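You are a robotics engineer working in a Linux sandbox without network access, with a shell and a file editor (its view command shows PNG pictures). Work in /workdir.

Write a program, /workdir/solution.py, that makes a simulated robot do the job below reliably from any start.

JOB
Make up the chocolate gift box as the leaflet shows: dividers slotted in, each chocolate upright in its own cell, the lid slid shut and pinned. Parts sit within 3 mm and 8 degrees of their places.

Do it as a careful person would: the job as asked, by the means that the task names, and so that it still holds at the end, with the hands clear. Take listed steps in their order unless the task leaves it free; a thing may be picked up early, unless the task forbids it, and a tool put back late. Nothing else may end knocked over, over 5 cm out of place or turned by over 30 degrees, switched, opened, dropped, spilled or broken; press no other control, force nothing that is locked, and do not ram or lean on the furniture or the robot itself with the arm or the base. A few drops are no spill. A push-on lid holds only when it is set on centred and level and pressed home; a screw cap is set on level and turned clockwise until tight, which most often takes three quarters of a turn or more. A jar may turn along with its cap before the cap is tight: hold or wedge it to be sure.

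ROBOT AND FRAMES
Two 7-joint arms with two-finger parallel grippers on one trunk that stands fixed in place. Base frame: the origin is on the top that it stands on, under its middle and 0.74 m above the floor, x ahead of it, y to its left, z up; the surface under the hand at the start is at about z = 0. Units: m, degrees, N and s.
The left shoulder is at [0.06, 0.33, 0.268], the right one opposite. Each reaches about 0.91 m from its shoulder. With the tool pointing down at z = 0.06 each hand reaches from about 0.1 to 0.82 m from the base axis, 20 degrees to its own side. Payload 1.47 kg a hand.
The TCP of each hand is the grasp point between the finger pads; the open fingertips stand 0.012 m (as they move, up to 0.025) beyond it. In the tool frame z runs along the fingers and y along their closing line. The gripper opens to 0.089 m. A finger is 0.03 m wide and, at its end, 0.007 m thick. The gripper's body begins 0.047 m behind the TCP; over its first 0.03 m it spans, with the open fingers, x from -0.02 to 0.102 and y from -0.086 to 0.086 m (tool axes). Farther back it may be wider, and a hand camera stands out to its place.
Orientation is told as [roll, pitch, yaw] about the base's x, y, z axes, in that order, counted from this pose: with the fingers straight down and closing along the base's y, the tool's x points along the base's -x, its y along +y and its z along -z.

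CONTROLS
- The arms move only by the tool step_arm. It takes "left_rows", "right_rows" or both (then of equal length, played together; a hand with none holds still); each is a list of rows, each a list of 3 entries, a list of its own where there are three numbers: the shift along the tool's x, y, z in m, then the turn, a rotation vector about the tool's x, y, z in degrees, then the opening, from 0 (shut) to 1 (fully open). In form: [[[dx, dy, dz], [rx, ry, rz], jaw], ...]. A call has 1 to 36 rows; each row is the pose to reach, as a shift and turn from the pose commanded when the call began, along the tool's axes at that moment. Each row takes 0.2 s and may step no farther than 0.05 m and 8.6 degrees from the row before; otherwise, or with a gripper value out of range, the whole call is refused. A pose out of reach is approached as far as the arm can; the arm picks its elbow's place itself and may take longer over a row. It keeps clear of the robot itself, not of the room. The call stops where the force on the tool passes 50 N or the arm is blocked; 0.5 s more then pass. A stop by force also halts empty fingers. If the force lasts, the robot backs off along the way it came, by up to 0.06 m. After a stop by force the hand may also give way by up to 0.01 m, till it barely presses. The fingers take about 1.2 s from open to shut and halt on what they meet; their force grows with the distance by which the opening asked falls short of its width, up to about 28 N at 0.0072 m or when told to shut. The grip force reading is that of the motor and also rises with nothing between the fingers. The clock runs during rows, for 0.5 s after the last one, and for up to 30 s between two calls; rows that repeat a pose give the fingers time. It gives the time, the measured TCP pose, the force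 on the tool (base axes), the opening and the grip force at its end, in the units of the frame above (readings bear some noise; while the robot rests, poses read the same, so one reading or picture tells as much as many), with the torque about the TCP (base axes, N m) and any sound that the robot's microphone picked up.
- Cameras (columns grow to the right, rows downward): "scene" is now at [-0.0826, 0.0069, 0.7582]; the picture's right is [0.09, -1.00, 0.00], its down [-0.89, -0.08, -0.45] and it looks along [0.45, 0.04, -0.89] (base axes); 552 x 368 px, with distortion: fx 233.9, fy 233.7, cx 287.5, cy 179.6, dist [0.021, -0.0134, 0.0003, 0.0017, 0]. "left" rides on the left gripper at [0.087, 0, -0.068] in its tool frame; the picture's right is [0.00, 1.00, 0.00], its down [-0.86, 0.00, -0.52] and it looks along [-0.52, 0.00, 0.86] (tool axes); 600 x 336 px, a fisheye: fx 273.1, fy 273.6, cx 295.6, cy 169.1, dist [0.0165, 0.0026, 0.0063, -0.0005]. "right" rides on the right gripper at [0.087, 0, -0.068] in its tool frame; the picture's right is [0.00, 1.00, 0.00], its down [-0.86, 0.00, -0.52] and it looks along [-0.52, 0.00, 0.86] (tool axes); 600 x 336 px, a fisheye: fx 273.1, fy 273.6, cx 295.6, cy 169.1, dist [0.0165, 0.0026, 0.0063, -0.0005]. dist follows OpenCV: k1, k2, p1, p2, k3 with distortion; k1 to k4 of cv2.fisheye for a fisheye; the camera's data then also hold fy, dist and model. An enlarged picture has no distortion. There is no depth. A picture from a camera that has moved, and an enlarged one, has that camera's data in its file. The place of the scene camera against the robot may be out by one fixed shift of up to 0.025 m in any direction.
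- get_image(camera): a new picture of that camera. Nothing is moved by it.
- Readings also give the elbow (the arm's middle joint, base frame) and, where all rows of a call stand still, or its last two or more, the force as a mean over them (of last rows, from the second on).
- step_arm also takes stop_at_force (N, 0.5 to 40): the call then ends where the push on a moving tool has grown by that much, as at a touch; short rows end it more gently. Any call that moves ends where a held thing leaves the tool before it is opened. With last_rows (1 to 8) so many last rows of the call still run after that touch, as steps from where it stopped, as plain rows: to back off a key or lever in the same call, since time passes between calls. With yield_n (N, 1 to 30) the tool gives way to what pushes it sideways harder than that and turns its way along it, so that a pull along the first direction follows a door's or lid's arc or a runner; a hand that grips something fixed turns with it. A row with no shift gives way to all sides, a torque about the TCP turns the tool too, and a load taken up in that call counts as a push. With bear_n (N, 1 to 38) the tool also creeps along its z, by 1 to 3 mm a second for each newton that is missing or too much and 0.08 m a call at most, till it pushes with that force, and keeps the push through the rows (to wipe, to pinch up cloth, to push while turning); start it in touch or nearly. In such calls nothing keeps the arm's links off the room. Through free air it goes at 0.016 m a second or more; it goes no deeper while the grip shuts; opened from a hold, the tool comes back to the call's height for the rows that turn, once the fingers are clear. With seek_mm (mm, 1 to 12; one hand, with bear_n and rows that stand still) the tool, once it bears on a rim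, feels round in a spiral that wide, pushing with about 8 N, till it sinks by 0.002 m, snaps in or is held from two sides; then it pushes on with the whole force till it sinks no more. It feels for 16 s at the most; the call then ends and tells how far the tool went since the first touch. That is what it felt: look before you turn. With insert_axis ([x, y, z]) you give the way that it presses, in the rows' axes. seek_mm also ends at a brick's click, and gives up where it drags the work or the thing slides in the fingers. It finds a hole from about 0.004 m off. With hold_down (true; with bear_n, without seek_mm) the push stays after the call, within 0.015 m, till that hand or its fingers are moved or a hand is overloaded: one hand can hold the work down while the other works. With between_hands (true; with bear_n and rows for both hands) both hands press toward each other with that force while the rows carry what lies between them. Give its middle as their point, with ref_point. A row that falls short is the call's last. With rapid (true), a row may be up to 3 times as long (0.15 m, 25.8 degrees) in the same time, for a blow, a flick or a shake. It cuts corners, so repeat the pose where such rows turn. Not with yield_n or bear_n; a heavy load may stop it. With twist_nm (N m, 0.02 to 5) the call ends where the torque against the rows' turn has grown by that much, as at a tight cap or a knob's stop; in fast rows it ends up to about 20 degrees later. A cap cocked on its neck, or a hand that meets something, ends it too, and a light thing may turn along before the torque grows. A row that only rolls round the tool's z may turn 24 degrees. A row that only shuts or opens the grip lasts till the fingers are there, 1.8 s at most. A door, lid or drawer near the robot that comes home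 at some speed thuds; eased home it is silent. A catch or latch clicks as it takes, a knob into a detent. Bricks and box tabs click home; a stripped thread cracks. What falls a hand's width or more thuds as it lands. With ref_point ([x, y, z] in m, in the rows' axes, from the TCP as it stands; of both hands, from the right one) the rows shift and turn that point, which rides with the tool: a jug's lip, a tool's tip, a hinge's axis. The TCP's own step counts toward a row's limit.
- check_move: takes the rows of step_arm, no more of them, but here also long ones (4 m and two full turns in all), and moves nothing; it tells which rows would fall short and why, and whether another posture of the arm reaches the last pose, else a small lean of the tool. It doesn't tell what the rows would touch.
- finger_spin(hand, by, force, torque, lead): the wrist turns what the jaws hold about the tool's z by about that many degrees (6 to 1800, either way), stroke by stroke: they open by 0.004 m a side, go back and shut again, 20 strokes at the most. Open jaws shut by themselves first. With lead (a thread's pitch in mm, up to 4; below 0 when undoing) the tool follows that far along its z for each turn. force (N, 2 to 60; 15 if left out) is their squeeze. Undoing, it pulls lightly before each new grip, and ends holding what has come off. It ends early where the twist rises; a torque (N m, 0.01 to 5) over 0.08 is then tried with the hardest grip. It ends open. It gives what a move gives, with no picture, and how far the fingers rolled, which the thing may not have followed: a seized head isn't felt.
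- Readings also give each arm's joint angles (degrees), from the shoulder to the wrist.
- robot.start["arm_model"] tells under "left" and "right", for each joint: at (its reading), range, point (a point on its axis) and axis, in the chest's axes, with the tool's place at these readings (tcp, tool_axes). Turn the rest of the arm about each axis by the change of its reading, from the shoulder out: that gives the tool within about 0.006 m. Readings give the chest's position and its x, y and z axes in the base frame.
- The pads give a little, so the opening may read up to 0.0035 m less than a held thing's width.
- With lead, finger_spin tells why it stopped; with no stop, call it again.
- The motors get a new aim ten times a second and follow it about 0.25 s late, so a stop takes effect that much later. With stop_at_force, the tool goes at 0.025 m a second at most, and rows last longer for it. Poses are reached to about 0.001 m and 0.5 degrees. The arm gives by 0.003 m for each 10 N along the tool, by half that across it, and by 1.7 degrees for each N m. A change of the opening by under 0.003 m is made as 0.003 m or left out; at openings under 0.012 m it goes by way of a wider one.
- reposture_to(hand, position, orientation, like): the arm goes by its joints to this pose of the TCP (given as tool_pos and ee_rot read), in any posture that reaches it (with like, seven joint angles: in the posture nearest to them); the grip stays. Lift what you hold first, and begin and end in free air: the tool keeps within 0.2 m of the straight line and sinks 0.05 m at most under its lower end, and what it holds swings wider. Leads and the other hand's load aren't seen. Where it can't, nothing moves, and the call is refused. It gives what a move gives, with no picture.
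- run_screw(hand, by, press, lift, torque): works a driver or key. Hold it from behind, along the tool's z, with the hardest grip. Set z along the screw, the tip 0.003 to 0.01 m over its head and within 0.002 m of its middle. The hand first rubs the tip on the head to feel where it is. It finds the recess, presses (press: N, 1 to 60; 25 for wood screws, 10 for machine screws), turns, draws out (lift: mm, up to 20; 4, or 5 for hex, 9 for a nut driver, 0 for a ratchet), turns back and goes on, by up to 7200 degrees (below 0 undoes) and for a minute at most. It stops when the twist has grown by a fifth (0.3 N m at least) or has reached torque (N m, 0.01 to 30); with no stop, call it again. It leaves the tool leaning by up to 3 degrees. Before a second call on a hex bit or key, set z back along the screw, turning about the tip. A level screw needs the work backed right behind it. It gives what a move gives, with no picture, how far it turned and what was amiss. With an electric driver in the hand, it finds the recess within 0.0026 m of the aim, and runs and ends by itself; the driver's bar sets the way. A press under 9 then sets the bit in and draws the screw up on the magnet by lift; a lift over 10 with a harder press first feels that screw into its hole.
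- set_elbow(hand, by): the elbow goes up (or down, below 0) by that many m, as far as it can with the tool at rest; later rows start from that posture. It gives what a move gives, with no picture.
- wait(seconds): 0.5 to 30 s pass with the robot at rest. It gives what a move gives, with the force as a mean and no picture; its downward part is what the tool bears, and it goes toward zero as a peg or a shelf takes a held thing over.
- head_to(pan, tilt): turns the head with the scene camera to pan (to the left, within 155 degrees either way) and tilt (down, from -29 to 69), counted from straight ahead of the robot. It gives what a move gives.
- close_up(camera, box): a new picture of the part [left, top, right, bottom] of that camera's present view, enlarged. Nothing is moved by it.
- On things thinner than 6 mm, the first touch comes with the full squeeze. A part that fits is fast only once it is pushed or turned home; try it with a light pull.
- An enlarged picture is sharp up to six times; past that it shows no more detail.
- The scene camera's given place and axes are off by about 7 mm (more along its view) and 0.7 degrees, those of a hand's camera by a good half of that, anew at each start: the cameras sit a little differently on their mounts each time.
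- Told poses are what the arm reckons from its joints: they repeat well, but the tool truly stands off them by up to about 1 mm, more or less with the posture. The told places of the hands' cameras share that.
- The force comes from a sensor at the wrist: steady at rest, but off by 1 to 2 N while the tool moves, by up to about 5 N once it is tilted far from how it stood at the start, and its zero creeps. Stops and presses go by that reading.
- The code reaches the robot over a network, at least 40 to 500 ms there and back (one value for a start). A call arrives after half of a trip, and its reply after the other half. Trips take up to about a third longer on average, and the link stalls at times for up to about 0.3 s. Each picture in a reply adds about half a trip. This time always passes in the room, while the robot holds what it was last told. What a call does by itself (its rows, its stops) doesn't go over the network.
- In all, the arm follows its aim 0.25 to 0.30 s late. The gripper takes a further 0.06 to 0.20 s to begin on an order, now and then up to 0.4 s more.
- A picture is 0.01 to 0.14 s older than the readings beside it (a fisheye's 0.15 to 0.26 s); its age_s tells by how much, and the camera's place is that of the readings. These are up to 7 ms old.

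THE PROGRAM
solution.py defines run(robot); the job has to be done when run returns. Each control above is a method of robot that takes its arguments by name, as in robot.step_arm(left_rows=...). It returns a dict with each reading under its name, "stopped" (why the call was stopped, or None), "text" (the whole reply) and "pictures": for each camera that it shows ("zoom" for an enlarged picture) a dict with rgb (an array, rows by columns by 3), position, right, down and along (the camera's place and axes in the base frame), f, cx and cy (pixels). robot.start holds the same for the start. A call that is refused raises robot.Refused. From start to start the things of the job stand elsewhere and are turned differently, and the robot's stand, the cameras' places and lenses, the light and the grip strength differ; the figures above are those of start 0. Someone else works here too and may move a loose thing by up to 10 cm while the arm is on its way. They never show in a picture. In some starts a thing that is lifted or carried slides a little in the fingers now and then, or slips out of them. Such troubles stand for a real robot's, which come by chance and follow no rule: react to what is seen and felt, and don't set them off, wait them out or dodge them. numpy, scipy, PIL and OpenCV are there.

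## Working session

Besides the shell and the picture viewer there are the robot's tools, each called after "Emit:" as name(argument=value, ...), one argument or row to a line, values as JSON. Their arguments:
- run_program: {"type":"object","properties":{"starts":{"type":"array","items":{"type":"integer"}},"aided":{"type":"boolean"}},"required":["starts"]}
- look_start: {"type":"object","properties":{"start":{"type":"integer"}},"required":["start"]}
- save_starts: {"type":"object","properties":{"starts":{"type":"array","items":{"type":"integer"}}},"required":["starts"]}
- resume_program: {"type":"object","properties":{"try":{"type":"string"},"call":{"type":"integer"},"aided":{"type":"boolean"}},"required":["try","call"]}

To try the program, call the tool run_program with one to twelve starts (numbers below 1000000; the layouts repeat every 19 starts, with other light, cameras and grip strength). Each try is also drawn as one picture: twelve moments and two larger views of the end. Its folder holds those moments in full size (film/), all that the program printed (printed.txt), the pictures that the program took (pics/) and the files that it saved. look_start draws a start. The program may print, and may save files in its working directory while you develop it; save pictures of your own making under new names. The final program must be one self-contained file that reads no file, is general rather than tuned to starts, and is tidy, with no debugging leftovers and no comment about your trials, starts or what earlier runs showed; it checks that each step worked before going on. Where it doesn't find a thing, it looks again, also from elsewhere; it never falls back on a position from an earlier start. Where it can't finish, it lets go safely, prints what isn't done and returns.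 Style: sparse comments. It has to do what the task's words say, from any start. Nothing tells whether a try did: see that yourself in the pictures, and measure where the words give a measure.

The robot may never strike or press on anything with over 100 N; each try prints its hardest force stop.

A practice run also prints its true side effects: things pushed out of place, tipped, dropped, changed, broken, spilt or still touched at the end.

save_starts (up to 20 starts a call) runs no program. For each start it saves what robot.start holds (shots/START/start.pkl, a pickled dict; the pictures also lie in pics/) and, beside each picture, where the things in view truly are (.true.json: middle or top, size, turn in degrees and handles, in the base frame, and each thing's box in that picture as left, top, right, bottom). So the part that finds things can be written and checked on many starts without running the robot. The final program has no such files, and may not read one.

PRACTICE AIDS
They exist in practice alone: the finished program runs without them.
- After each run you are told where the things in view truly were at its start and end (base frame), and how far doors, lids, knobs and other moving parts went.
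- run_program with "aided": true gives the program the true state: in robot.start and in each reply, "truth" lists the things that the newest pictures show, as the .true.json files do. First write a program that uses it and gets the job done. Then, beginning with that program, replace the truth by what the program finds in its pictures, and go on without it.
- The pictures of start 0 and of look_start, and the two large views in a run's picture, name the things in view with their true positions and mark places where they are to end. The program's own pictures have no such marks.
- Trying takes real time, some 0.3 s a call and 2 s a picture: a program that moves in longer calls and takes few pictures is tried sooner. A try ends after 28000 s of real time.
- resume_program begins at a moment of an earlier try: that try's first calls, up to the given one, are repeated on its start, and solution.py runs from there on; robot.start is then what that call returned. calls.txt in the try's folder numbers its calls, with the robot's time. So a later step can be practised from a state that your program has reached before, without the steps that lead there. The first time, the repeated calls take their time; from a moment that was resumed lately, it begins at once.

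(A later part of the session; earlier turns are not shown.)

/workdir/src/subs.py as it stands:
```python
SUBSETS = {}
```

```bash
cd /workdir && cat src/70_job.py
```

```text
# ---------------------------------------------------------------- the job

# The fingertips stay above the dividers, at this height.
TIP_LEVEL = 25.9 * MM


def turns_of(T, step):
    return np.array([T @ flat_pose(0, 0, yaw) for yaw in range(0, 360, step)])


def wall_clearance(poses, gap):
    """How far the fingers stay from the box at these tool poses in its frame."""
    points = hand_points(round(gap, 3))[0]
    points = carried(poses, points[points[:, 2] > 0])[:, :, None]
    return norm(points - np.clip(points, *BOX.shape.blocks.swapaxes(0, 1))).min((1, 2))


def wall_costs(poses, gap, ample):
    clearance = wall_clearance(poses, gap)
    return np.where(clearance > 0.3 * MM, np.maximum(0, ample - clearance) / MM, np.inf)


def cell_poses(place, held, width):
    """Tool poses in the box's frame for letting a chocolate go above its place, and their costs."""
    poses = turns_of(place, 5) @ inv(held)
    poses[:, 2, 3] = TIP_LEVEL + fingertip(width)
    return poses, wall_costs(poses, width + 2 * MM, 5 * MM)


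def righting_grips(thing):
    """Grips by which a chocolate can be stood up, then any."""
    grips = Grips(-3 * MM * Z, 2 * thing.shape.radius, range(0, 360, 15), range(-180, 180, 5), (0, -5, 5, -9, 9), (4, 7))
    lean = np.clip(grips.lean, -35, 60)
    fall = (15 + grips.aside * np.sign(lean)) * np.sin(np.radians(abs(lean))) + grips.depth * np.cos(np.radians(lean)) - 8
    grips.costs = abs(grips.lean - lean) / 5 + np.maximum(fall, 0) / 3 + abs(grips.aside) / 10 + abs(lean) / 60 - grips.depth / 6
    yield grips
    yield from plain_grips(thing)


MIDDLE_GRIPS = Grips((0, 0, 0), 3 * MM, (0, 180), range(-30, 31, 10), (0,), (1.3, 0, -2, -4, -6))
MIDDLE_GRIPS.costs = abs(MIDDLE_GRIPS.lean) / 3 - MIDDLE_GRIPS.depth


def off_middle(grips):
    """How far from a divider's middle the fingertips are in these grips."""
    return abs(grips[..., 0, 3] + fingertip(0) * grips[..., 0, 2])


def fallen_grips(divider):
    """Grips from above all along a divider: best in the middle if it stands upright, else near an end."""
    roll = 90 * round(roll_of(divider.T) / 90)
    width, depths = (19.7 * MM, (1.3, 0.4, -0.5, -1.3)) if roll % 180 else (3 * MM, (1.3, -2, -5))
    grips, points = Grips((0, 0, 0), width, (0, 180), range(-40, 41, 10), (0, -15, 15), depths), grid(range(-72, 73, 8))
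    grips.poses = np.concatenate([pose(point, rot(-roll * X)) @ grips.poses for point in points])
    out = off_middle(grips.poses) / MM
    grips.costs = np.tile(abs(grips.lean) / 4 - grips.depth, len(points))
    grips.costs += np.where(out > 44, abs(out - 56) / 8, 12) if roll else np.where(out < 4, 0, 12 + out / 20)
    return grips


class Job(Handler):
    def __init__(self, robot):
        super().__init__(robot)
        self.done, self.to_do = [], list(STEPS)
        self.attempt = 0

    def contents(self):
        return [Thing(BAR if kind is LID else kind, self.box.T @ place) for kind, place in self.done]

    def loose(self, kind):
        """The thing of this kind that lies most freely, or another one after two attempts."""
        things = sorted(self.room.all(kind), key=lambda t: sum(self.room.headroom(t.middle[None], r, [t])[0] < 0 for r in (0.02, 0.03, 0.04)))
        if not things:
            raise Setback(f"no {kind.name} is to be seen")
        return things[self.attempt // 2 % len(things)]

    def look_twice(self):
        """Looks closely where the survey shows too many of a kind, and behind the large things if it shows too few."""
        surplus = {kind: len(self.room.all(kind)) - sum(step[0] is kind for step in self.to_do) for kind in SMALL}
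        doubtful = [kind for kind in SMALL if surplus[kind] > 0] + [BOX, RACK, HOLDER, LID, SLAB] * (min(surplus.values()) < 0)
        for thing in self.room.all(*doubtful):
            with contextlib.suppress(NoWay):
                self.views.append(self.look_down_on(thing, 0.08 if thing.kind in SMALL else 0.18))
        if doubtful:
            note("LOOK TWICE", {k.name: v for k, v in surplus.items() if v})
            self.take_stock()

    def free_hands(self):
        for hand in self.hands:
            if hand.T[2, 3] < 0.09:
                self.lift(hand)
        for hand in self.hands:
            if hand.load and hand.load.kind is LID:
                self.put_back(hand)
            elif hand.load:
                self.set_down(hand)

    def get_ready(self):
        """Frees the hands and finds everything anew."""
        self.free_hands()
        if self.left.table_tint is None:
            self.find_table()
        self.survey()
        for hand in (self.left, self.right):
            if not hand.calibrated:
                self.calibrate(hand)
                self.take_stock()
        self.look_twice()
        self.with_either_hand(self.box, self.find_box)
        self.room.things += [thing for thing in self.contents() if thing.kind is BAR]

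    def sight_load(self, hand, views, spread, **how):
        """Measures the held thing and the box in the same pictures; returns the thing."""
        held = Thing(hand.load.kind, hand.T @ hand.load.T)
        self.refit(views, held, spread, screens_of([self.box]), **how)
        self.refit(views, self.box, screens=screens_of([held, *self.contents()][held.kind is LID:]))
        hand.load.T = inv(hand.T) @ held.T
        check(held)
        return held

    # Dividers

    def read_rack(self):
        """Notes which dividers stand in the rack's slots; returns the picture of it."""
        rack = self.loose(RACK)
        view = self.look_down_on(rack, 0.13)
        rack.T = self.spot([view], RACK, range(0, 180, 5), rack.middle)[0].T
        self.refit([view], rack, ON_TABLE)
        self.room.forget(self.room.all(RACK_FULL, *DIVIDERS))
        self.room.things += filter(None, (divider_in(view, rack.T @ slot) for slot in SLOTS))
        note("slot ", [t.kind.name for t in self.room.all(*DIVIDERS)])
        return view

    def fallen_divider(self, kind, rack_view):
        """Finds a divider that is neither in the rack nor in its place."""
        room, hand, rack = self.room, rack_view.hand, self.loose(RACK)
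        known = room.all(BOX, RACK, HOLDER, LEAFLET, *DIVIDERS) + [Thing(BAR, lid.T) for lid in room.all(LID)] + self.contents()

        def from_beside(T, radius, distance, turn):
            return self.look(hand, T[:3, 3], radius, distance, (30, 20), lambda _, side: abs(wrap(side - heading(T[:3, 0]) - turn)) / 15)

        T, _ = find_stray([*self.views, rack_view, from_beside(rack.T, 0.2, 0.32, 90 * (-1) ** self.attempt)], kind, known)
        hand = self.hands_for(T[:3, 3])[0]
        views = [self.look(hand, T[:3, 3], 0.12, 0.25, (0, 10)), *(from_beside(T, 0.12, 0.25, turn) for turn in (90, -90))]
        T, share = find_stray(views, kind, known)
        note("FALLEN", mm(T)[:3], "roll %.0f share %.2f" % (roll_of(T), share))
        if share < 0.55:
            raise Setback(f"the {kind.name} is nowhere to be seen")
        # The fingers will set a slight roll right; and the survey may have taken bits of it for small things.
        divider = Thing(kind, T @ pose(axes=rot(-np.clip(wrap(roll_of(T), 90), -15, 15) * X)))
        room.forget(thing for thing in room.all(*SMALL) if norm((apply(T, grid(range(-65, 66, 5))) - thing.middle)[:, :2]).min() < 15 * MM)
        room.things.append(divider)
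        check(divider)
        return divider

    def take_fallen(self, divider):
        grips = fallen_grips(divider)
        upright, flat = abs(roll_of(divider.T)) < 45, grips.width > 5 * MM
        hand, grip = self.approach(divider, grips, (7 if flat else 14) * MM)
        self.grasp(hand, divider, grip @ pose(flat * MM * Z), grips.width, 4.5 * MM)
        if upright and off_middle(grip) < 4 * MM:
            return hand
        if not upright and off_middle(grip) > 44 * MM:
            return self.hand_over(hand, MIDDLE_GRIPS.poses[MIDDLE_GRIPS.costs.argmin()])
        raise Setback(f"the {divider.kind.name} has to be taken anew where there is more room")

    def take_divider(self, kind, places):
        view = self.read_rack()
        if len(self.room.all(kind)) < sum(step[0] is kind for step in self.to_do) and (self.attempt < 3 or not self.room.all(kind)):
            return self.take_fallen(self.fallen_divider(kind, view))
        divider = self.room.all(kind)[self.attempt // 2 % len(self.room.all(kind))]
        hand, grip = self.approach(divider, MIDDLE_GRIPS, 17 * MM, [self.box.T @ places])
        view = hand.picture(np.array([0, -0.2, 1]), 25)
        self.refit([view], divider, STANDING, screens_of(self.room.all(RACK)), 1.5 * MM, grid(range(-2, 3)))
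        self.grasp(hand, divider, grip, MIDDLE_GRIPS.width, MIDDLE_GRIPS.width)
        return hand

    def slot_divider(self, kind, place):
        places = turns_of(place, 180)
        hand = self.take_divider(kind, places)
        place = places[self.reach(hand, self.box.T @ places @ inv(hand.load.T), above=0.065)]
        hand.rest()

        def sight(end_in_view=True):
            view = hand.picture(np.array([0, -0.03, 1]), 33)
            held = Thing(kind, fit_edges([view], kind.shape, hand.T @ hand.load.T, PINCHED, MM)[0])
            if end_in_view and norm(slide := slide_of(view, held)) > 1.8 * MM:
                note("  SLIDE", slide[0] * 1e3)
                hand.load.T = inv(hand.T) @ held.T @ pose(slide)
            held = self.sight_load(hand, [view], PINCHED, reach=MM, shifts=grid((0, -1, 1), zs=(0, -2, -4)) if end_in_view else grid())
            note("  rel", mm(inv(self.box.T @ place) @ held.T))
            return moved_with(hand.T, held.T, self.box.T @ place)

        hand.move(shifted(sight(), 0.048 * Z), step=0.004, stop_at_force=3)
        goal = sight()
        for k in range(8):
            left = hand.T[2, 3] - goal[2, 3]
            if k % 2:
                here = hand.T
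                hand.move(*[turned(shifted(here, (0.7 + 0.15 * k) * MM * toward(a) - MM * Z), 0.3 * math.sin(a / 35) * Z, here[:3, 3])
                            for a in range(0, 720, 45)], here)
                goal = shifted(here, -left * Z)
            else:
                left += 2 * MM * (k > 0)
                hand.move(shifted(goal, left * Z))
            heights = np.r_[np.arange(left, min(left - 4 * MM, 0.029), -MM), np.arange(min(left - 4 * MM, 0.029), -4 * MM, -1.5 * MM)]
            hand.move(*[shifted(goal, h * Z) for h in heights], stop_at_force=3)
            note("down", k, "left %.1f" % ((hand.T[2, 3] - goal[2, 3]) / MM))
            if hand.T[2, 3] - goal[2, 3] < min(3 + 3 * k, 12) * MM:
                self.let_go(hand, 8 * MM)
                return hand
            goal = sight(hand.T[2, 3] - goal[2, 3] > 0.028)
        raise Setback(f"the {kind.name} does not go into its slots")

    def seat_divider(self, hand, divider, place):
        """Presses down on the half of a divider that stands higher."""
        top = max(apply(divider.T, grid((-45, 45), zs=(9.85,))), key=lambda point: point[2])
        self.push(hand, top + 5 * MM * Z, (0.022 - top[2] - 5 * MM) * Z, heading(divider.T[:3, 0]) + np.array([0, 180]), 8)

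    # Chocolates

    def packing_grips(self, thing, place):
        """Grips that can put a chocolate straight into its cell."""
        if thing.tilt < 35:
            shape, z = thing.shape, HOLDS[thing.kind] - WAIST
            width = 2 * max(np.interp(z, shape.z, shape.r), shape.r[shape.z > z].max())
            grips = Grips(z * Z, width, range(0, 360, 10), (0,), (0, -3, 3, -7, 7, -10, 10))
            for k, aside in enumerate(grips.aside[:7]):
                poses, costs = cell_poses(place, inv(grips.poses[k]), width)
                fine = np.isfinite(costs)
                reached = [np.isfinite(self.postures(hand, self.box.T @ poses[fine])[:, 0]) for hand in self.hands]
                grips.costs[grips.aside == aside] = abs(aside) / 4 + min(costs[fine][reached[0] & reached[1]], default=np.inf)
            yield grips

    def pack_chocolate(self, kind, place):
        steady = math.degrees(math.atan2(kind.shape.r[0], WAIST)) - 12
        hand = self.take_upright(self.loose(kind), lambda thing: self.packing_grips(thing, place), righting_grips,
                                 lambda tilt: tilt / 5 if tilt < steady else 12 + abs(tilt - 100) / 10)
        poses, costs = cell_poses(place, hand.load.T, hand.opening)
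        goal = poses[self.reach(hand, self.box.T @ poses, costs, HOVER)]
        hand.rest()
        self.sight_load(hand, [hand.picture(np.array([0, 0.05, 1]), 33)], (2 * MM, 2 * MM, 0.7 * MM, 2, 2, 0.01))
        miss = (place - goal @ hand.load.T)[:3, 3] * (1, 1, 0) + MISPLACE()
        goals = np.array([shifted(goal, share * miss) for share in np.linspace(1, 0, 6)])
        goal = goals[np.minimum(wall_clearance(goals, hand.opening + 2 * MM), 0.3 * MM).argmax()]
        note("  miss", miss * 1e3, "clear", wall_clearance(goal[None], hand.opening + 2 * MM) * 1e3)
        left = self.lower(hand, self.box.T @ goal, 0.035, 2)
        note("  left", round(left * 1e3, 1), mm(inv(self.box.T @ place) @ hand.T @ hand.load.T)[:3])
        if left > 5 * MM:
            raise Setback(f"the {kind.name} does not go into its cell")
        self.let_go(hand, 2 * MM)
        return hand

    def centre_chocolate(self, hand, thing, place):
        """Pinches a chocolate's top and draws it to the middle of its cell."""
        z = TIP_LEVEL - place[2, 3]
        grips = Grips(z * Z, 2 * np.interp(z, thing.shape.z, thing.shape.r), range(0, 360, 15), (0,), range(-12, 13, 2))
        miss = (inv(self.box.T) @ thing.T - place)[:3, 3] * (1, 1, 0)
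        poses, gap = shifted(place, miss) @ grips.poses, grips.width + 3 * MM
        costs = wall_costs(poses, gap, 2 * MM) + wall_costs(place @ grips.poses, gap, 2 * MM) + (grips.aside / 8) ** 2
        k = self.reach(hand, self.box.T @ poses, costs - 2 * abs(poses[:, :3, 1] @ unit(miss)), HOVER, gap)
        if self.lower(hand, self.box.T @ poses[k], 0.025, 2) < 3 * MM:
            hand.jaws(grips.width - 6 * MM, dwell=3)
            note("pinch", thing.kind.name, grips.aside[k], miss @ poses[k][:3, :3] * 1e3, round(grips.width, 4), hand.opening, hand.squeeze, hand.force)
            hand.move(self.box.T @ place @ grips.poses[k], step=MM)
            note("  drawn", hand.opening, hand.squeeze, hand.force)
            hand.jaws(gap, dwell=3)
        self.lift(hand)

    # Lid and pin

    def take_lid(self, place):
        self.room.forget(self.room.all(RACK_FULL))
        lid = self.loose(LID)
        view = self.look_down_on(lid, 0.14)
        lid.T = self.spot([view], LID, range(0, 360, 4), lid.middle)[0].T
        along = heading(lid.T[:3, 1])
        views = [view, self.look(view.hand, lid.middle, 0.12, 0.25, (30, 20), lambda _, side: abs(wrap(side - along, 180)) / 15)]
        # One that has been dropped may lean on something.
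        lid.T, _ = best_of(fit_edges(views, LID.shape, lid.T @ turned(np.eye(4), pitch * Y, (PIN_X, 0, 0.015)), (3 * MM, 3 * MM, 3 * MM, 1, 3, 2))
                           for pitch in range(-8, 33, 4))
        note("LID", mm(lid.T), round(_, 2))
        if lid.tilt < 1.5:
            lid.T = flat_pose(*lid.T[:2, 3], heading(lid.T[:3, 0]))
        self.refit(views, lid, ON_TABLE)
        check(lid)
        grips = Grips((PIN_X, 0, 4 * MM), 11.1 * MM, (90, 270), range(-30, 31, 5), (0,), np.arange(0, -8, -1.3))
        grips.costs = abs(grips.lean) / 3 - grips.depth + np.where(15 * np.sin(np.radians(abs(grips.lean))) + grips.depth < 0.1, 0, np.inf)
        hand, grip = self.approach(lid, grips, 14 * MM, [[self.box.T @ shifted(place, by)] for by in grid((0, 152), zs=(0, 30))])
        self.refit([hand.picture(np.array([0, -0.1, 1]), 33)], lid, STANDING)
        self.grasp(hand, lid, grip, grips.width, grips.width)
        return hand

    def slide_lid(self, kind, place):
        """Sets the lid's front edge on the ledge in the mouth of the grooves and pushes it home."""
        hand = self.take_lid(place)
        load = hand.load

        def at(out, up=0, dip=0, aside=0):
            lid = shifted(place, np.array([out, aside, up]) * MM)
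            return self.box.T @ turned(lid, -dip * Y, apply(lid, -0.0755 * X)) @ inv(load.T)

        def sight():
            views = [hand.picture_of(apply(hand.T @ load.T, x * X), 0.09) for x in (0.05, -0.09)]
            self.sight_load(hand, views, (MM, MM, MM, 0.5, 1, 0.5), shifts=grid(ys=(0, -4, 4), zs=(0, -4)))

        self.reach(hand, [at(149, 0, 2)], above=0.03)
        hand.rest()
        for aside in (0, 1.2, -1.2, 2.4, -2.4):
            sight()
            hand.move(at(149, 9, 2, aside), step=0.005)
            if self.lower(hand, at(149, -1, 2, aside), force=2) < 3.5 * MM:
                break
            hand.move(at(149, 9, 2, aside))
        else:
            raise Setback("the lid does not come down on its ledge")
        way = [(140, -0.5, 2), (125, 0, 1), (100,), (80,), (60,)]
        for k, stage in enumerate(way):
            before = self.box.middle
            stuck = hand.move(at(*stage), step=0.004, stop_at_force=8)
            view = hand.picture_of(apply(self.box.T, (0.04, 0, 0.04)), 0.09)
            self.refit([view], self.box, screens=screens_of([Thing(BAR, hand.T @ load.T), *self.contents()]),
                       shifts=grid(range(-24, 1, 4)), least=0)
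            note("lid", stage[0], hand.force, mm(inv(self.box.T @ place) @ hand.T @ load.T))
            if stuck or norm(self.box.middle - before) > 6 * MM:
                hand.move(*[at(*stage) for stage in way[k::-1]], at(155, 0, 2), step=0.005, stop_at_force=15)
                raise Setback("the lid sticks in its grooves")
        # Loose between the fingers, the lid finds its own height.
        hand.load = None
        hand.jaws(hand.opening + 5 * MM, dwell=3)
        hand.move(at(-4), step=0.004, stop_at_force=8)
        note("lid home", hand.force, hand.opening)
        self.let_go(hand, 6 * MM)
        self.room.things.append(Thing(BAR, self.box.T @ place))
        return hand

    def push_lid(self, hand, lid, place):
        out = offset(self.box.T @ place, lid.T)[0]
        self.push(hand, apply(lid.T, (0.091, 0, 0.012)), -(out + 6 * MM) * lid.T[:3, 0], heading(lid.T[:3, 1]) + np.array([0, 180]), 8)

    def set_pin(self, kind, place):
        grips = Grips(-2 * MM * Z, 18 * MM, range(0, 360, 15), range(-35, 21, 5), (0, -4, 4, -7, 7, -10, 10), (3, 5))
        grips.costs = abs(grips.lean) / 30 + abs(grips.aside) / 5 - grips.depth / 3
        hand = self.take_upright(self.loose(PIN), lambda pin: [grips], plain_grips, lambda tilt: abs(tilt - 78) / 5)
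        places = turns_of(shifted(place, 9 * MM * Z), 10)
        poses = self.box.T @ places @ inv(hand.load.T)
        place = places[self.reach(hand, poses, self.crowding(poses, hand.opening + 8 * MM), 0.04)]
        hand.rest()
        held = self.sight_load(hand, [hand.picture(Z, 33)], (2 * MM, 2 * MM, 0.7 * MM, 4, 4, 0.01))
        goal = moved_with(hand.T, held.T, self.box.T @ place)
        for aside in grid((0, 2.5, -2.5, 5, -5)):
            trial = shifted(goal, rot(heading(goal[:3, 0]) * Z) @ aside)
            hand.move(shifted(trial, 0.028 * Z), step=0.01)
            left = self.lower(hand, trial, 0.03)
            note("pin left", round(left * 1e3, 1), hand.force)
            if left < 5 * MM:
                self.let_go(hand, 8 * MM)
                return hand
            hand.move(shifted(trial, 0.028 * Z), step=0.01)
        raise Setback("the pin does not go into its hole")

    def press_pin(self, hand, pin, place):
        self.push(hand, apply(pin.T, 0.012 * Z), (place[2, 3] - pin.T[2, 3] - 7 * MM) * Z, range(0, 360, 15), 8)

    # The steps

    def measure(self, hand, kind, place):
        """The part as it sits at its place in the box, or None if it is not there."""
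        diagonal = heading(self.box.T[:3, 0]) + 45
        target = apply(self.box.T, place[:3, 3] * (0.5, 0.5, 1) + 0.04 * X * (kind is LID))
        views = []
        for _ in range(2):
            views.append(self.look(hand, target, 0.105, 0.22, (20, 12), lambda eye, side: abs(wrap(side - diagonal, 90)) / 10
                                   + sum(40 * (0.15 - norm(eye - view.eye)) for view in views)))
        part = Thing(BAR if kind is LID else kind, self.box.T @ place)
        self.refit(views, self.box, screens=screens_of([part, *self.contents()]), shifts=grid((0, -4, 4), (0, -4, 4)))
        part.T = self.box.T @ place
        if kind in DIVIDERS:
            spread, shifts = (0.5 * MM, 0.5 * MM, 2 * MM, 2, 3, 0.3), grid(zs=range(0, 21, 3))
        elif kind is LID:
            spread, shifts = (3 * MM, MM, 0.5 * MM, 0.3, 0.3, 0.3), grid(range(0, 61, 3))
        elif kind is PIN:
            spread, shifts = (MM, MM, 3 * MM, 2, 2, 0.01), grid(zs=range(0, 16, 3))
        else:
            spread, shifts = (3 * MM, 3 * MM, 0.3 * MM, 1, 1, 0.01), grid(range(-6, 7, 3), range(-6, 7, 3))
        least = 0.44 if kind in SMALL else 0.78 if kind is LID else 0.55
        with contextlib.suppress(Setback):
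            self.refit(views, part, spread, screens_of([self.box, *self.contents()]), 2.5 * MM, shifts, least)
            note("CHECK", kind.name, mm(inv(self.box.T @ place) @ part.T))
            check(part)
            return part
        return None

    def settle(self, hand, kind, place):
        """Tells whether the part is in the box, and nudges it to its place if it is a little off."""
        nudge = {LONG: self.seat_divider, SHORT: self.seat_divider, LID: self.push_lid, PIN: self.press_pin}.get(kind, self.centre_chocolate)
        for allowed in (1.8, 1.8, 2.2, 2.6, 3):
            part = self.measure(hand, kind, place)
            if part is None:
                return False
            ends = grid((-60, 60)) if kind in DIVIDERS else grid()
            if norm(apply(part.T, ends) - apply(self.box.T @ place, ends)).max() < allowed * MM:
                return True
            nudge(hand, part, place)
        raise Setback(f"the {kind.name} does not sit in its place")

    def add(self, kind, place):
        put_in = {LONG: self.slot_divider, SHORT: self.slot_divider, LID: self.slide_lid, PIN: self.set_pin}.get(kind, self.pack_chocolate)
        if self.attempt or not self.done:
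            self.get_ready()
        if self.attempt and self.settle(self.hands[self.attempt % 2], kind, place):
            return
        if not self.settle(put_in(kind, place), kind, place):
            raise Setback(f"the {kind.name} is not to be seen in its place")

    def work(self):
        while self.to_do and self.attempt < 6:
            try:
                note("STEP", self.to_do[0][0].name, mm(self.to_do[0][1])[:2])
                self.add(*self.to_do[0])
                self.done.append(self.to_do.pop(0))
                self.attempt = 0
            except (Setback, self.robot.Refused) as setback:
                note("SETBACK", setback)
                self.attempt += 1
        with contextlib.suppress(Setback):
            self.free_hands()
        for hand in self.hands:
            with contextlib.suppress(Setback):
                if hand.load:
                    self.lower(hand, shifted(hand.aim, -hand.aim[2, 3] * Z), 1.0)
                    self.let_go(hand, 10 * MM)
                self.park(hand)
```

```bash
cd /workdir && cat src/50_find.py; cat off.py tmp/a.py src/e9.py src/dbg0.py subs.py build.sh ed.py sb.sh lg.sh
```

```text
# ---------------------------------------------------------------- finding things

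ON_TABLE = (0.01, 0.01, 0.7 * MM, 0.2, 0.2, 3)
ANYHOW = (0.01, 0.01, 0.01, 0.5, 0.5, 3)


def kind_at(views, middle):
    """Which chocolate, if not the pin, the pictures show at a place."""
    ball = middle + 14 * MM * DIRECTIONS[::10]
    near = [view for view in views if view.sees(ball).mean() > 0.8] or views

    def share(colours):
        return max(view.shows(colours, ball).mean() for view in near)

    signs = {MOSS: share("green"), TOADSTOOL: 2 * share("red"), ACORN: 50 * share("gold"),
             STUMP: share("bark brown wood"), SNOWDROP: 0.15}
    kind = max(signs, key=signs.get)
    return PIN if kind is TOADSTOOL and share("red") < 0.35 else kind


def table_extent(views, room):
    mosaic = Mosaic(views, 0, room.low, room.high, 5 * MM)
    table = np.float32(coloured(mosaic.tones, "table"))
    _, labels, stats, _ = cv2.connectedComponentsWithStats(np.uint8(cv2.blur(table, (7, 7)) > 0.5))
    large = 1 + np.flatnonzero(stats[1:, cv2.CC_STAT_AREA] > 0.15 * stats[1:, cv2.CC_STAT_AREA].max())
    return np.percentile(mosaic.points[np.isin(labels, large), :2], (0.2, 99.8), axis=0)


class Finder(Mover):
    """Finds the things with the hands' cameras."""

    def __init__(self, robot):
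        super().__init__(robot)
        self.box, self.views, self.surveys = None, [], 0

    def overview(self, hand, x, y):
        poses = []
        for dx, turn in itertools.product((0, 0.04, -0.04, 0.08), (0, 20, -20, 180)):
            poses.append(hand.chain.looking_at((x + dx, y, 0), 0.46, turn - 90 * hand.chain.sense, 0))
        self.reach(hand, poses, 2.0 * np.arange(len(poses)), gap=FULL_OPENING)
        hand.rest()
        return hand.picture(np.array([0, -0.13, 1]), 37)

    def find_table(self):
        """Finds the table's edges and colour, each arm keeping to its own side."""
        views = []
        for hand in self.hands:
            hand.move(shifted(hand.aim, max(0.0, 0.34 - hand.aim[2, 3]) * Z))
        for hand in self.hands:
            goal = pose(hand.chain.shoulder + (0.34, 0, 0.09), tool_axes(180, 15))
            if not self.follow(hand, goal, hand.chain.posture(goal)[0][0]):
                raise Setback("the arms cannot get to look at the table")
            hand.rest()
            hand.table_tint = table_tint([hand.picture(Z, 35)])
            views.append(hand.picture(np.array([0, -0.2, 1]), 55))
        (_, self.room.low[1]), self.room.high = table_extent(views, self.room)

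    def spot(self, views, kind, yaws=(0,), near=None, without=(), z=0.0):
        """The thing of this kind, standing at height z, that the pictures show best, and how well it matches."""
        low, high = (self.room.low, self.room.high) if near is None else (near[:2] - 0.25, near[:2] + 0.25)
        T, _ = Mosaic(views, z + kind.z, low, high, 4 * MM, without).best_match(kind.patches, yaws)
        size = norm(kind.shape.points[:, :2]).max() + 0.03
        mosaic = Mosaic(views, z + kind.z, T[:2, 3] - size, T[:2, 3] + size, size / 130, without)
        T, score = mosaic.best_match(kind.patches, heading(T[:3, 0]) + np.arange(-3, 4) if len(yaws) > 1 else yaws)
        return Thing(kind, shifted(T, z * Z)), score

    def box_in(self, view, spread=ON_TABLE, heights=(0,)):
        """The box's pose from one picture taken from above."""
        box, score = best_of(self.spot([view], BOX, range(0, 180, 5), self.box.middle, z=z) for z in heights)
        fits = [fit_edges([view], BOX.shape, box.T @ flat_pose(0, 0, turn, z), spread)
                for turn in (0, 90, 180, 270) for z in (-spread[2] / 2, 0, spread[2] / 2)]
        T, share = max(fits, key=lambda fit: fit[1] + 0.04 * view.hand.calibrated * fit[0][:3, 0] @ self.box.T[:3, 0])
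        note("box_in", round(score, 2), np.reshape([f[1] for f in fits], (4, -1)).max(1))
        if score < 0.4 or share < 0.5:
            raise Setback("the box is not where it was")
        return T

    def calibrate(self, hand):
        """Finds the errors of the hand's camera mount and joints, from pictures of the box from all sides."""
        doubt = np.r_[[4 * MM] * 3, [0.3] * 3, [0.15] * 7, 0.02, 0.02, 5]
        noise = np.array([0.15 * MM, 0.15 * MM, 0.25 * MM, 0.06, 0.06, 0.04])
        sightings = []

        def adopt(x):
            mount, hand.offsets, box = np.split(x * doubt, (6, 13))
            hand.mount = nudged(np.eye(4), mount)
            return flat_pose(*self.box.T[:2, 3] + box[:2], heading(self.box.T[:3, 0]) + box[2])

        def misses(x):
            box = adopt(x)
            return np.concatenate([x, *(offset(box, view.locate() @ seen) / noise for view, seen in sightings)])

        for radius, distance, slants in ((0.135, 0.3, (0, 12)), (0.11, 0.22, (38, 28))):
            sides = []
            for _ in range(3):
                view = self.look(hand, self.box.middle, radius, distance, slants,
                                 lambda _, side: sum(max(0, 110 - abs(wrap(side - other))) for other in sides) / 10)
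                sides.append(heading(hand.T[:3, 0]))
                if len(sightings) < 3:
                    self.box.T = self.box_in(view, ANYHOW, np.arange(-0.024, 0.025, 0.006))
                T, _ = fit_edges([view], BOX.shape, fit_edges([view], BOX.shape, self.box.T, ANYHOW)[0], ANYHOW, 1.5 * MM)
                sightings.append((view, inv(view.T) @ T))
            fit = least_squares(misses, np.zeros(16), method="lm")
            note("cal worst %.1f" % abs(fit.fun).max())
            if abs(fit.fun).max() > 6:
                adopt(np.zeros(16))
                raise Setback(f"the {hand.side} camera's pictures of the box disagree")
            self.box.T = adopt(fit.x)
        hand.rest()
        hand.aim, hand.calibrated = hand.T, True
        note("cal", hand.side, mm(hand.mount), hand.offsets, mm(self.box.T)[[0, 1, 5]])

    def survey(self):
        """Looks over the whole table, each time from other places."""
        room = self.room
        dx, dy = ((0, 0), (0.06, 0.06), (-0.05, -0.05))[self.surveys % 3]
        self.surveys += 1
        ys = np.linspace(room.low[1] + 0.25, room.high[1] - 0.25, 4) + dy
        x = np.clip(room.high[0] - 0.44, 0.24, 0.32) + dx
        self.views = [self.overview(hand, x, y) for hand, part in zip(self.hands, (ys[:2], ys[:1:-1])) for y in part]
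        self.take_stock()

    def take_stock(self):
        """Notes what the survey's pictures show."""
        room, views, things = self.room, self.views, []
        for view in views:
            view.locate()
        searches = {BOX: range(0, 180, 5), LEAFLET: range(-60, 61, 3), RACK: range(0, 180, 5), LID: range(0, 360, 4),
                    SLAB: range(0, 90, 5), HOLDER: (0,)}
        for kind, yaws in searches.items():
            thing, score = self.spot(views, kind, yaws, without=[t for t in things if t.kind is not LID])
            note(kind.name, round(score, 2), mm(thing.T)[[0, 1, 5]])
            if score > 0.45 * sum(patch[3] for patch in kind.patches):
                things.append(thing)
            elif kind is BOX:
                raise Setback("the box is nowhere to be seen")
        things += [Thing(RACK_FULL, t.T) for t in things if t.kind is RACK]
        gaudy = [t for t in things if t.kind in (BOX, LEAFLET)] + room.fixtures
        wooden = [t for t in things if t.kind in (RACK_FULL, HOLDER)] + [Thing(BAR, t.T) for t in things if t.kind is LID]
        shiny = [t for t in things if t.kind in (LID, SLAB)]
        low = np.array([table_extent(views, room)[0, 0], room.low[1]])
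        for colours, least, without in (("green red gold", 0.2, gaudy), ("gold brown bark wood tan cream", 0.42, gaudy + wooden),
                                        ("pale cream", 0.5, gaudy + wooden + shiny)):
            mosaic = Mosaic(views, 16 * MM, low + (0.01 + 0.04 * ("pale" in colours), 0.01), room.high - 0.02, 2 * MM, without)
            for _ in range(12):
                for thing in things:
                    mosaic.erase(thing.T[:3, 3], (thing.kind in SMALL) * 20 * MM)
                T, score = mosaic.best_match([patch(colours, (-11, 11), (-11, 11), 14)])
                if score < least:
                    break
                middle = T[:3, 3] + 16 * MM * Z
                things.append(Thing(kind_at(views, middle), pose(middle)))
                note(things[-1].kind.name, round(score, 2), mm(T)[[0, 1]])
        if self.box and self.box.T[:3, 0] @ things[0].T[:3, 0] < 0:
            things[0].T = things[0].T @ flat_pose(0, 0, 180)
        room.things, self.box = things, things[0]

    def screens(self, thing):
        return screens_of(other for other in self.room.things + self.room.fixtures if other is not thing)

    def with_either_hand(self, thing, action):
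        for hand in self.hands_for(thing.middle):
            with contextlib.suppress(NoWay):
                return action(hand)
        raise NoWay(f"neither hand can get at the {thing.kind.name}")

    def look_down_on(self, thing, radius):
        return self.with_either_hand(thing, lambda hand: self.look(hand, thing.middle, radius, 0.28, (0, 10, 20, 35)))

    def find_box(self, hand):
        self.box.T = self.box_in(self.look(hand, self.box.middle, 0.135, 0.3, (0, 12)))

    def inspect(self, hand, thing, slants=(55, 45, 30, 15)):
        """Finds the pose of a chocolate or the pin from close pictures, taken from different sides."""
        middle, views, outlines = thing.T[:3, 3], [], []
        steps = np.arange(0.02, 0.15, 0.008)[:, None]

        def cost(eye, side):
            sight = unit(eye - middle)
            hidden = self.room.headroom(middle - 0.01 * Z + steps * sight, 12 * MM, [thing]).min() < 0
            behind = np.maximum(middle + 0.029 * Z - steps[:5] * sight, (-9, -9, 0.013))
            cluttered = self.room.headroom(behind, 12 * MM, [thing]).min() < 0
            return 6 * hidden + 2 * cluttered + sum(max(0, 55 - angle_between(sight, view.eye - middle)) / 3 for view in views)

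        while len(views) < 4:
            views.append(self.look(hand, middle, 0.05, 0.21, slants, cost))
            outlines.append(outline_near(views[-1], thing.kind, middle))
            if len(views) > 1:
                T, share, lead = fit_round(views, outlines, thing.kind, middle, self.screens(thing))
                note("inspect", thing.kind.name, mm(T)[:3], "tilt %.0f share %.2f lead %.2f" % (angle_between(T[:3, 2], Z), share, lead))
                if share > 0.55 and lead > 0.12 * (3.9 - len(views)):
                    thing.T = pose(T[:3, 3]) if angle_between(T[:3, 2], Z) < 7 and thing.kind is not PIN else level(T)
                    return
        raise Setback(f"the pictures of the {thing.kind.name} disagree")
from lib import *
import pickle,glob,time,sys
from truth import truth
np.set_printoptions(precision=2,suppress=True,linewidth=180)
class FH:
    def __init__(s): s.mount=np.eye(4); s.white=None; s.q=None; s.E=np.eye(4)
    def error(s,q): return s.E
def load(f,h):
    p,tool,tr=pickle.load(open(f,'rb'))[:3]; h.T=pose(*tool); h.opening=p.get('opening',.0888); v=View(h,p); v.rgb=p['rgb']; v.name=f.split('/')[-1][:-4]; v.truth=tr; return v
def draw(v,items,out=None):
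    im=v.rgb[:,:,::-1].copy()
    for T,sh in items:
        P=apply(T,sh.points); P=P[v.sees(P,[(a,b.blocks) for a,b in items])]
        for p in v.project(P): cv2.circle(im,tuple(np.round(p*16).astype(int)),10,(0,255,0),-1,cv2.LINE_AA,4)
    cv2.imwrite(out or f'/workdir/tmp/fit_{v.name}.png',im)
def mm(T): return offset(np.eye(4),T)*[1e3,1e3,1e3,1,1,1]
import lib
def note(*a): print(*a)
lib.note=note; lib.mm=mm
HANDS={}
def loadv(f,own=True):
    d=pickle.load(open(f,'rb')); h=FH() if own else HANDS.setdefault((f.rsplit('/',1)[0],d['side']),FH())
    h.T=d['tool']; h.opening=d['opening']; h.mount=d['mount']; h.table_tint=d['tint']; h.side=d['side']; T=d['told']; h.q=d.get('q'); h.E=d['T']@inv(T@h.mount) if 'T' in d else np.eye(4)
    rgb=cv2.imdecode(d['jpg'],1)[:,:,::-1]
    v=View(h,dict(rgb=rgb,position=T[:3,3],right=T[:3,0],down=T[:3,1],along=T[:3,2],f=d['f'],cx=d['centre'][0],cy=d['centre'][1]))
    v.tool=h.T; v.opening=h.opening; v.extra=d.get('extra'); v.pads=d.get('pads',np.eye(4)); v.rgb=rgb; v.name=f.split('/')[-1][:-4]; v.truth=d['truth']; v.tag=d['tag']; v.call=d['call']; v.file=f; return v
class Fake:
    class Refused(Exception): pass
    def __init__(s,n): s.start=pickle.load(open(f'/workdir/shots/{n}/start.pkl','rb'))
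def world(run,first,last,n):
    """a Job with the room as the saved survey views first..last show it"""
    j=Job(Fake(n)); vs=[loadv(f'runs/{run}/v{k:03d}.pkl') for k in (1,3)]
    (_,j.room.low[1]),j.room.high=table_extent(vs,j.room)
    j.views=[loadv(f'runs/{run}/v{k:03d}.pkl') for k in range(first,last+1)]
    o=lib.note; lib.note=lambda *a:0; j.take_stock(); lib.note=o
    for h in j.hands: h.q=j.parking(h); h.T=h.aim=h.chain.forward(h.q)[0][0]
    return j
def tags(run,word):
    return [int(f[-7:-4]) for f in sorted(glob.glob(f'runs/{run}/v*.pkl')) if word in pickle.load(open(f,'rb'))['tag']]
def dry(j):
    """makes the job's hands move without a robot"""
    for h in j.hands:
        def swing(goal,q,splits=3,h=h): h.q=q; h.T=h.aim=goal
        def move(*goals,h=h,**k):
            for g in goals:
                for T in between(h.aim,g,.02):
                    q,ok=h.chain.solve(T,h.q); h.q=q[0]; h.T=h.aim=T
        h.swing=swing; h.move=move; h.rest=lambda *a:0; h.can_reach=lambda g:True
        def jaws(gap,dwell=1,h=h): h.gap=h.opening=gap
        h.jaws=jaws
    return j
def first_world(run):
    t=tags(run,'overview'); return dry(world(run,t[0],t[3],int(run.split('start')[1])%19))
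RUNS=['026_start%d'%s for s in (38,39,40,60,42,43,45,46,47,48,49,52)]+['021_start%d'%s for s in (6,12,13,15,16,17,18)]
KINDS={k.name:k for k in vars(lib).values() if isinstance(k,Kind)}
def layout(n):
    th,low,high=pickle.load(open('/workdir/tmp/worlds.pkl','rb'))[n]
    j=dry(Job(Fake(n))); j.room.low,j.room.high=low,high; j.room.things=[Thing(KINDS[a],T) for a,T in th]; j.box=j.room.things[0]
    if j.box.T[1,0]>0: j.box.T=j.box.T@flat_pose(0,0,180)
    for h in j.hands: h.q=j.parking(h); h.T=h.aim=h.chain.tool_at(h.q)
    return j
from off import *
lib.note=lambda *a: N.append(a[2:6])
rng=np.random.default_rng(0)
for n in range(19):
    out=[]
    for k in range(4):
        j=layout(n); N=[]; j.room.forget(j.room.all(RACK_FULL,*SMALL)); lid=j.loose(LID); place=STEPS[13][1]
        j.box.T=shifted(j.box.T,rng.normal(0,.006,3)*(1,1,0)*(k>0))
        grips = Grips((PIN_X, 0, 4 * MM), 11.1 * MM, (90, 270), range(-30, 31, 5), (0,), np.arange(0, -8, -1.3))
        grips.costs = abs(grips.lean) / 3 - grips.depth + np.where(15 * np.sin(np.radians(abs(grips.lean))) + grips.depth < 0.1, 0, np.inf)
        try:
            h,g=j.approach(lid,grips,.014,[[j.box.T @ shifted(place, by)] for by in grid((0, 152), zs=(0, 30))])
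            j.room.forget([lid]); h.load=Thing(LID,inv(g)); h.gap=0
            j.reach(h,[j.box.T@shifted(place,(.149,0,.005))@g],above=.03); out.append((N[0][0][0],int(N[0][1]),int(N[0][2]),int(h.q[3])))
        except Setback as e: out.append(str(e))
    print(n,out)
import os, traceback
def run(robot):
    key = round(robot.start['left_tool_pos'][0], 4)
    if key in SUBSETS:
        STEPS[:] = [STEPS[k] for k in SUBSETS[key]]; Job.look_twice = lambda s: None
        global MISPLACE
        rng = np.random.default_rng(int(key * 1e4))
    job = Job(Spy(robot)); note(os.getcwd(), robot.start['left_tool_pos'])
    try: job.work()
    except Exception: note('CRASH', traceback.format_exc())
    note('end', 'NOT DONE' if job.to_do else 'done', len(job.done))
import time, pickle
np.set_printoptions(precision=2, suppress=True, linewidth=200)
_log = open('log.txt', 'w', buffering=1); _t0 = time.time(); SPY = None
def note(*a): _log.write('%4.0f %4.0f ' % (SPY.last['time_s'] if SPY else 0, time.time() - _t0) + ' '.join(str(x) for x in a) + '\n')
def mm(T): return offset(np.eye(4), T) * [1e3, 1e3, 1e3, 1, 1, 1]
class Spy:
    def __init__(s, robot):
        global SPY
        s.r = robot; s.start = robot.start; s.Refused = robot.Refused; s.truth = robot.start.get('truth'); s.last = robot.start; SPY = s; s.n = 0; s.seen = {}
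    def __getattr__(s, n):
        def f(**k):
            try: r = getattr(s.r, n)(**k)
            except s.Refused as e:
                note('REFUSED', n, str(e)[:200], k.get('hand'), np.array(k.get('position', 0)), np.array(k.get('like', 0))); raise
            s.n += 1
            if 'time_s' in r: s.last = r
            if r.get('truth'): s.truth = r['truth']; s.seen.update({(t['name'], tuple(np.round(t['centre'], 2))): t for t in s.truth})
            if r.get('stopped'): note('  stop', n, s.n, r['stopped'].split(';')[0][:110].replace('the force on the tool changed by as much as was asked', 'touch'))
            return r
        return f
_picture = Hand.picture; _count = itertools.count()
def picture(h, *a):
    v = _picture(h, *a); v.number = next(_count)
    rgb = np.uint8(np.clip(np.round(v.rgb), 0, 255))
    pickle.dump(dict(jpg=cv2.imencode('.png', rgb[:, :, ::-1], [cv2.IMWRITE_PNG_COMPRESSION, 1])[1], told=v.told, f=v.f, centre=v.centre, tool=h.T, opening=h.opening, side=h.side,
                     q=h.q, T=v.T, mount=h.mount, tint=h.table_tint, truth=SPY.truth, call=SPY.n, tag=' '.join(f.name for f in __import__('traceback').extract_stack()[-9:-1])), open('v%03d.pkl' % v.number, 'wb'))
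    return v
Hand.picture = picture; TAG = ['']
_init = View.__init__
def init(v, hand, p): _init(v, hand, p); v.rgb = np.asarray(p['rgb'])
View.__init__ = init
def check(t):
    if not SPY.truth: return
    word = {'lid': 'lid', 'pin': 'pin', 'box': 'box'}.get(t.kind.name, t.kind.name + ('' if 'div' in t.kind.name else ' choc'))
    c = [u for u in SPY.truth if word in u['name'] and 'holder' not in u['name']]
    if c:
        u = min(c, key=lambda u: norm(np.array(u['centre']) - t.middle))
        note('   true-est', t.kind.name, (u['centre'] - t.middle) * 1e3, 'tilt', u['tilt'], round(t.tilt), 'dyaw %.1f' % wrap(u['yaw'] - heading(t.T[:3, 0]), 90) if t.kind not in SMALL else '')
MISPLACE = lambda: 0
# subs.py start:steps ... -> src/subs.py (which steps to run on which start) and build
import sys,pickle,os
d={round(pickle.load(open(f"shots/{a.split(':')[0]}/start.pkl",'rb'))['left_tool_pos'][0],4):eval('['+a.split(':')[1]+']') for a in sys.argv[1:]}
open('src/subs.py','w').write(f'SUBSETS = {d}\n'); os.system('./build.sh src/dbg0.py src/subs.py src/e9.py')
#!/bin/bash
# build.sh [exp.py ...]: concatenates the parts (and experiment overrides) into solution.py
cd /workdir; : > solution.py; first=1
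for f in src/[0-9][0-9]_*.py "$@"; do [ $first = 1 ] || printf '\n\n' >> solution.py; first=0; cat $f >> solution.py; done
python3 -m py_compile solution.py && wc -l solution.py
cat src/[0-9][0-9]_*.py > lib.py
def sub(f,*pairs):
    f='/workdir/src/'+f; s=open(f).read()
    for a,b in zip(pairs[::2],pairs[1::2]):
        assert s.count(a)==1,(s.count(a),a); s=s.replace(a,b)
    open(f,'w').write(s)
def span(f,a,b,new):
    f='/workdir/src/'+f; s=open(f).read(); i=s.index(a); j=s.index(b,i) if b else len(s); open(f,'w').write(s[:i]+new+s[j:])
#!/bin/bash
# sb.sh 018 : setbacks of all starts of a run
for r in runs/$1_*; do echo "== ${r#runs/}"; ./lg.sh ${r#runs/} 'SETBACK|GAVE|CRASH|Error| end |TWICE' 110 | sed 's/SETBACK //' | uniq -c -f1 | sed -E 's/^ +1 //; s/^ +([0-9]+) /\1x /'; done
#!/bin/bash
# lg.sh run [pattern] : log without the survey lines
grep -vE "^ *[0-9]+ +[0-9]+ (box|leaflet|rack|lid|slab|pin holder|moss|toadstool|acorn|pin|snowdrop|stump) [0-9.]+ \[[^]]*\]$|box_in|slot " runs/$1/log.txt | grep -E "${2:-.}" | sed -E 's/^ *([0-9]+) +[0-9]+ /\1 /; s/  +/ /g' | cut -c1-${3:-170}
```

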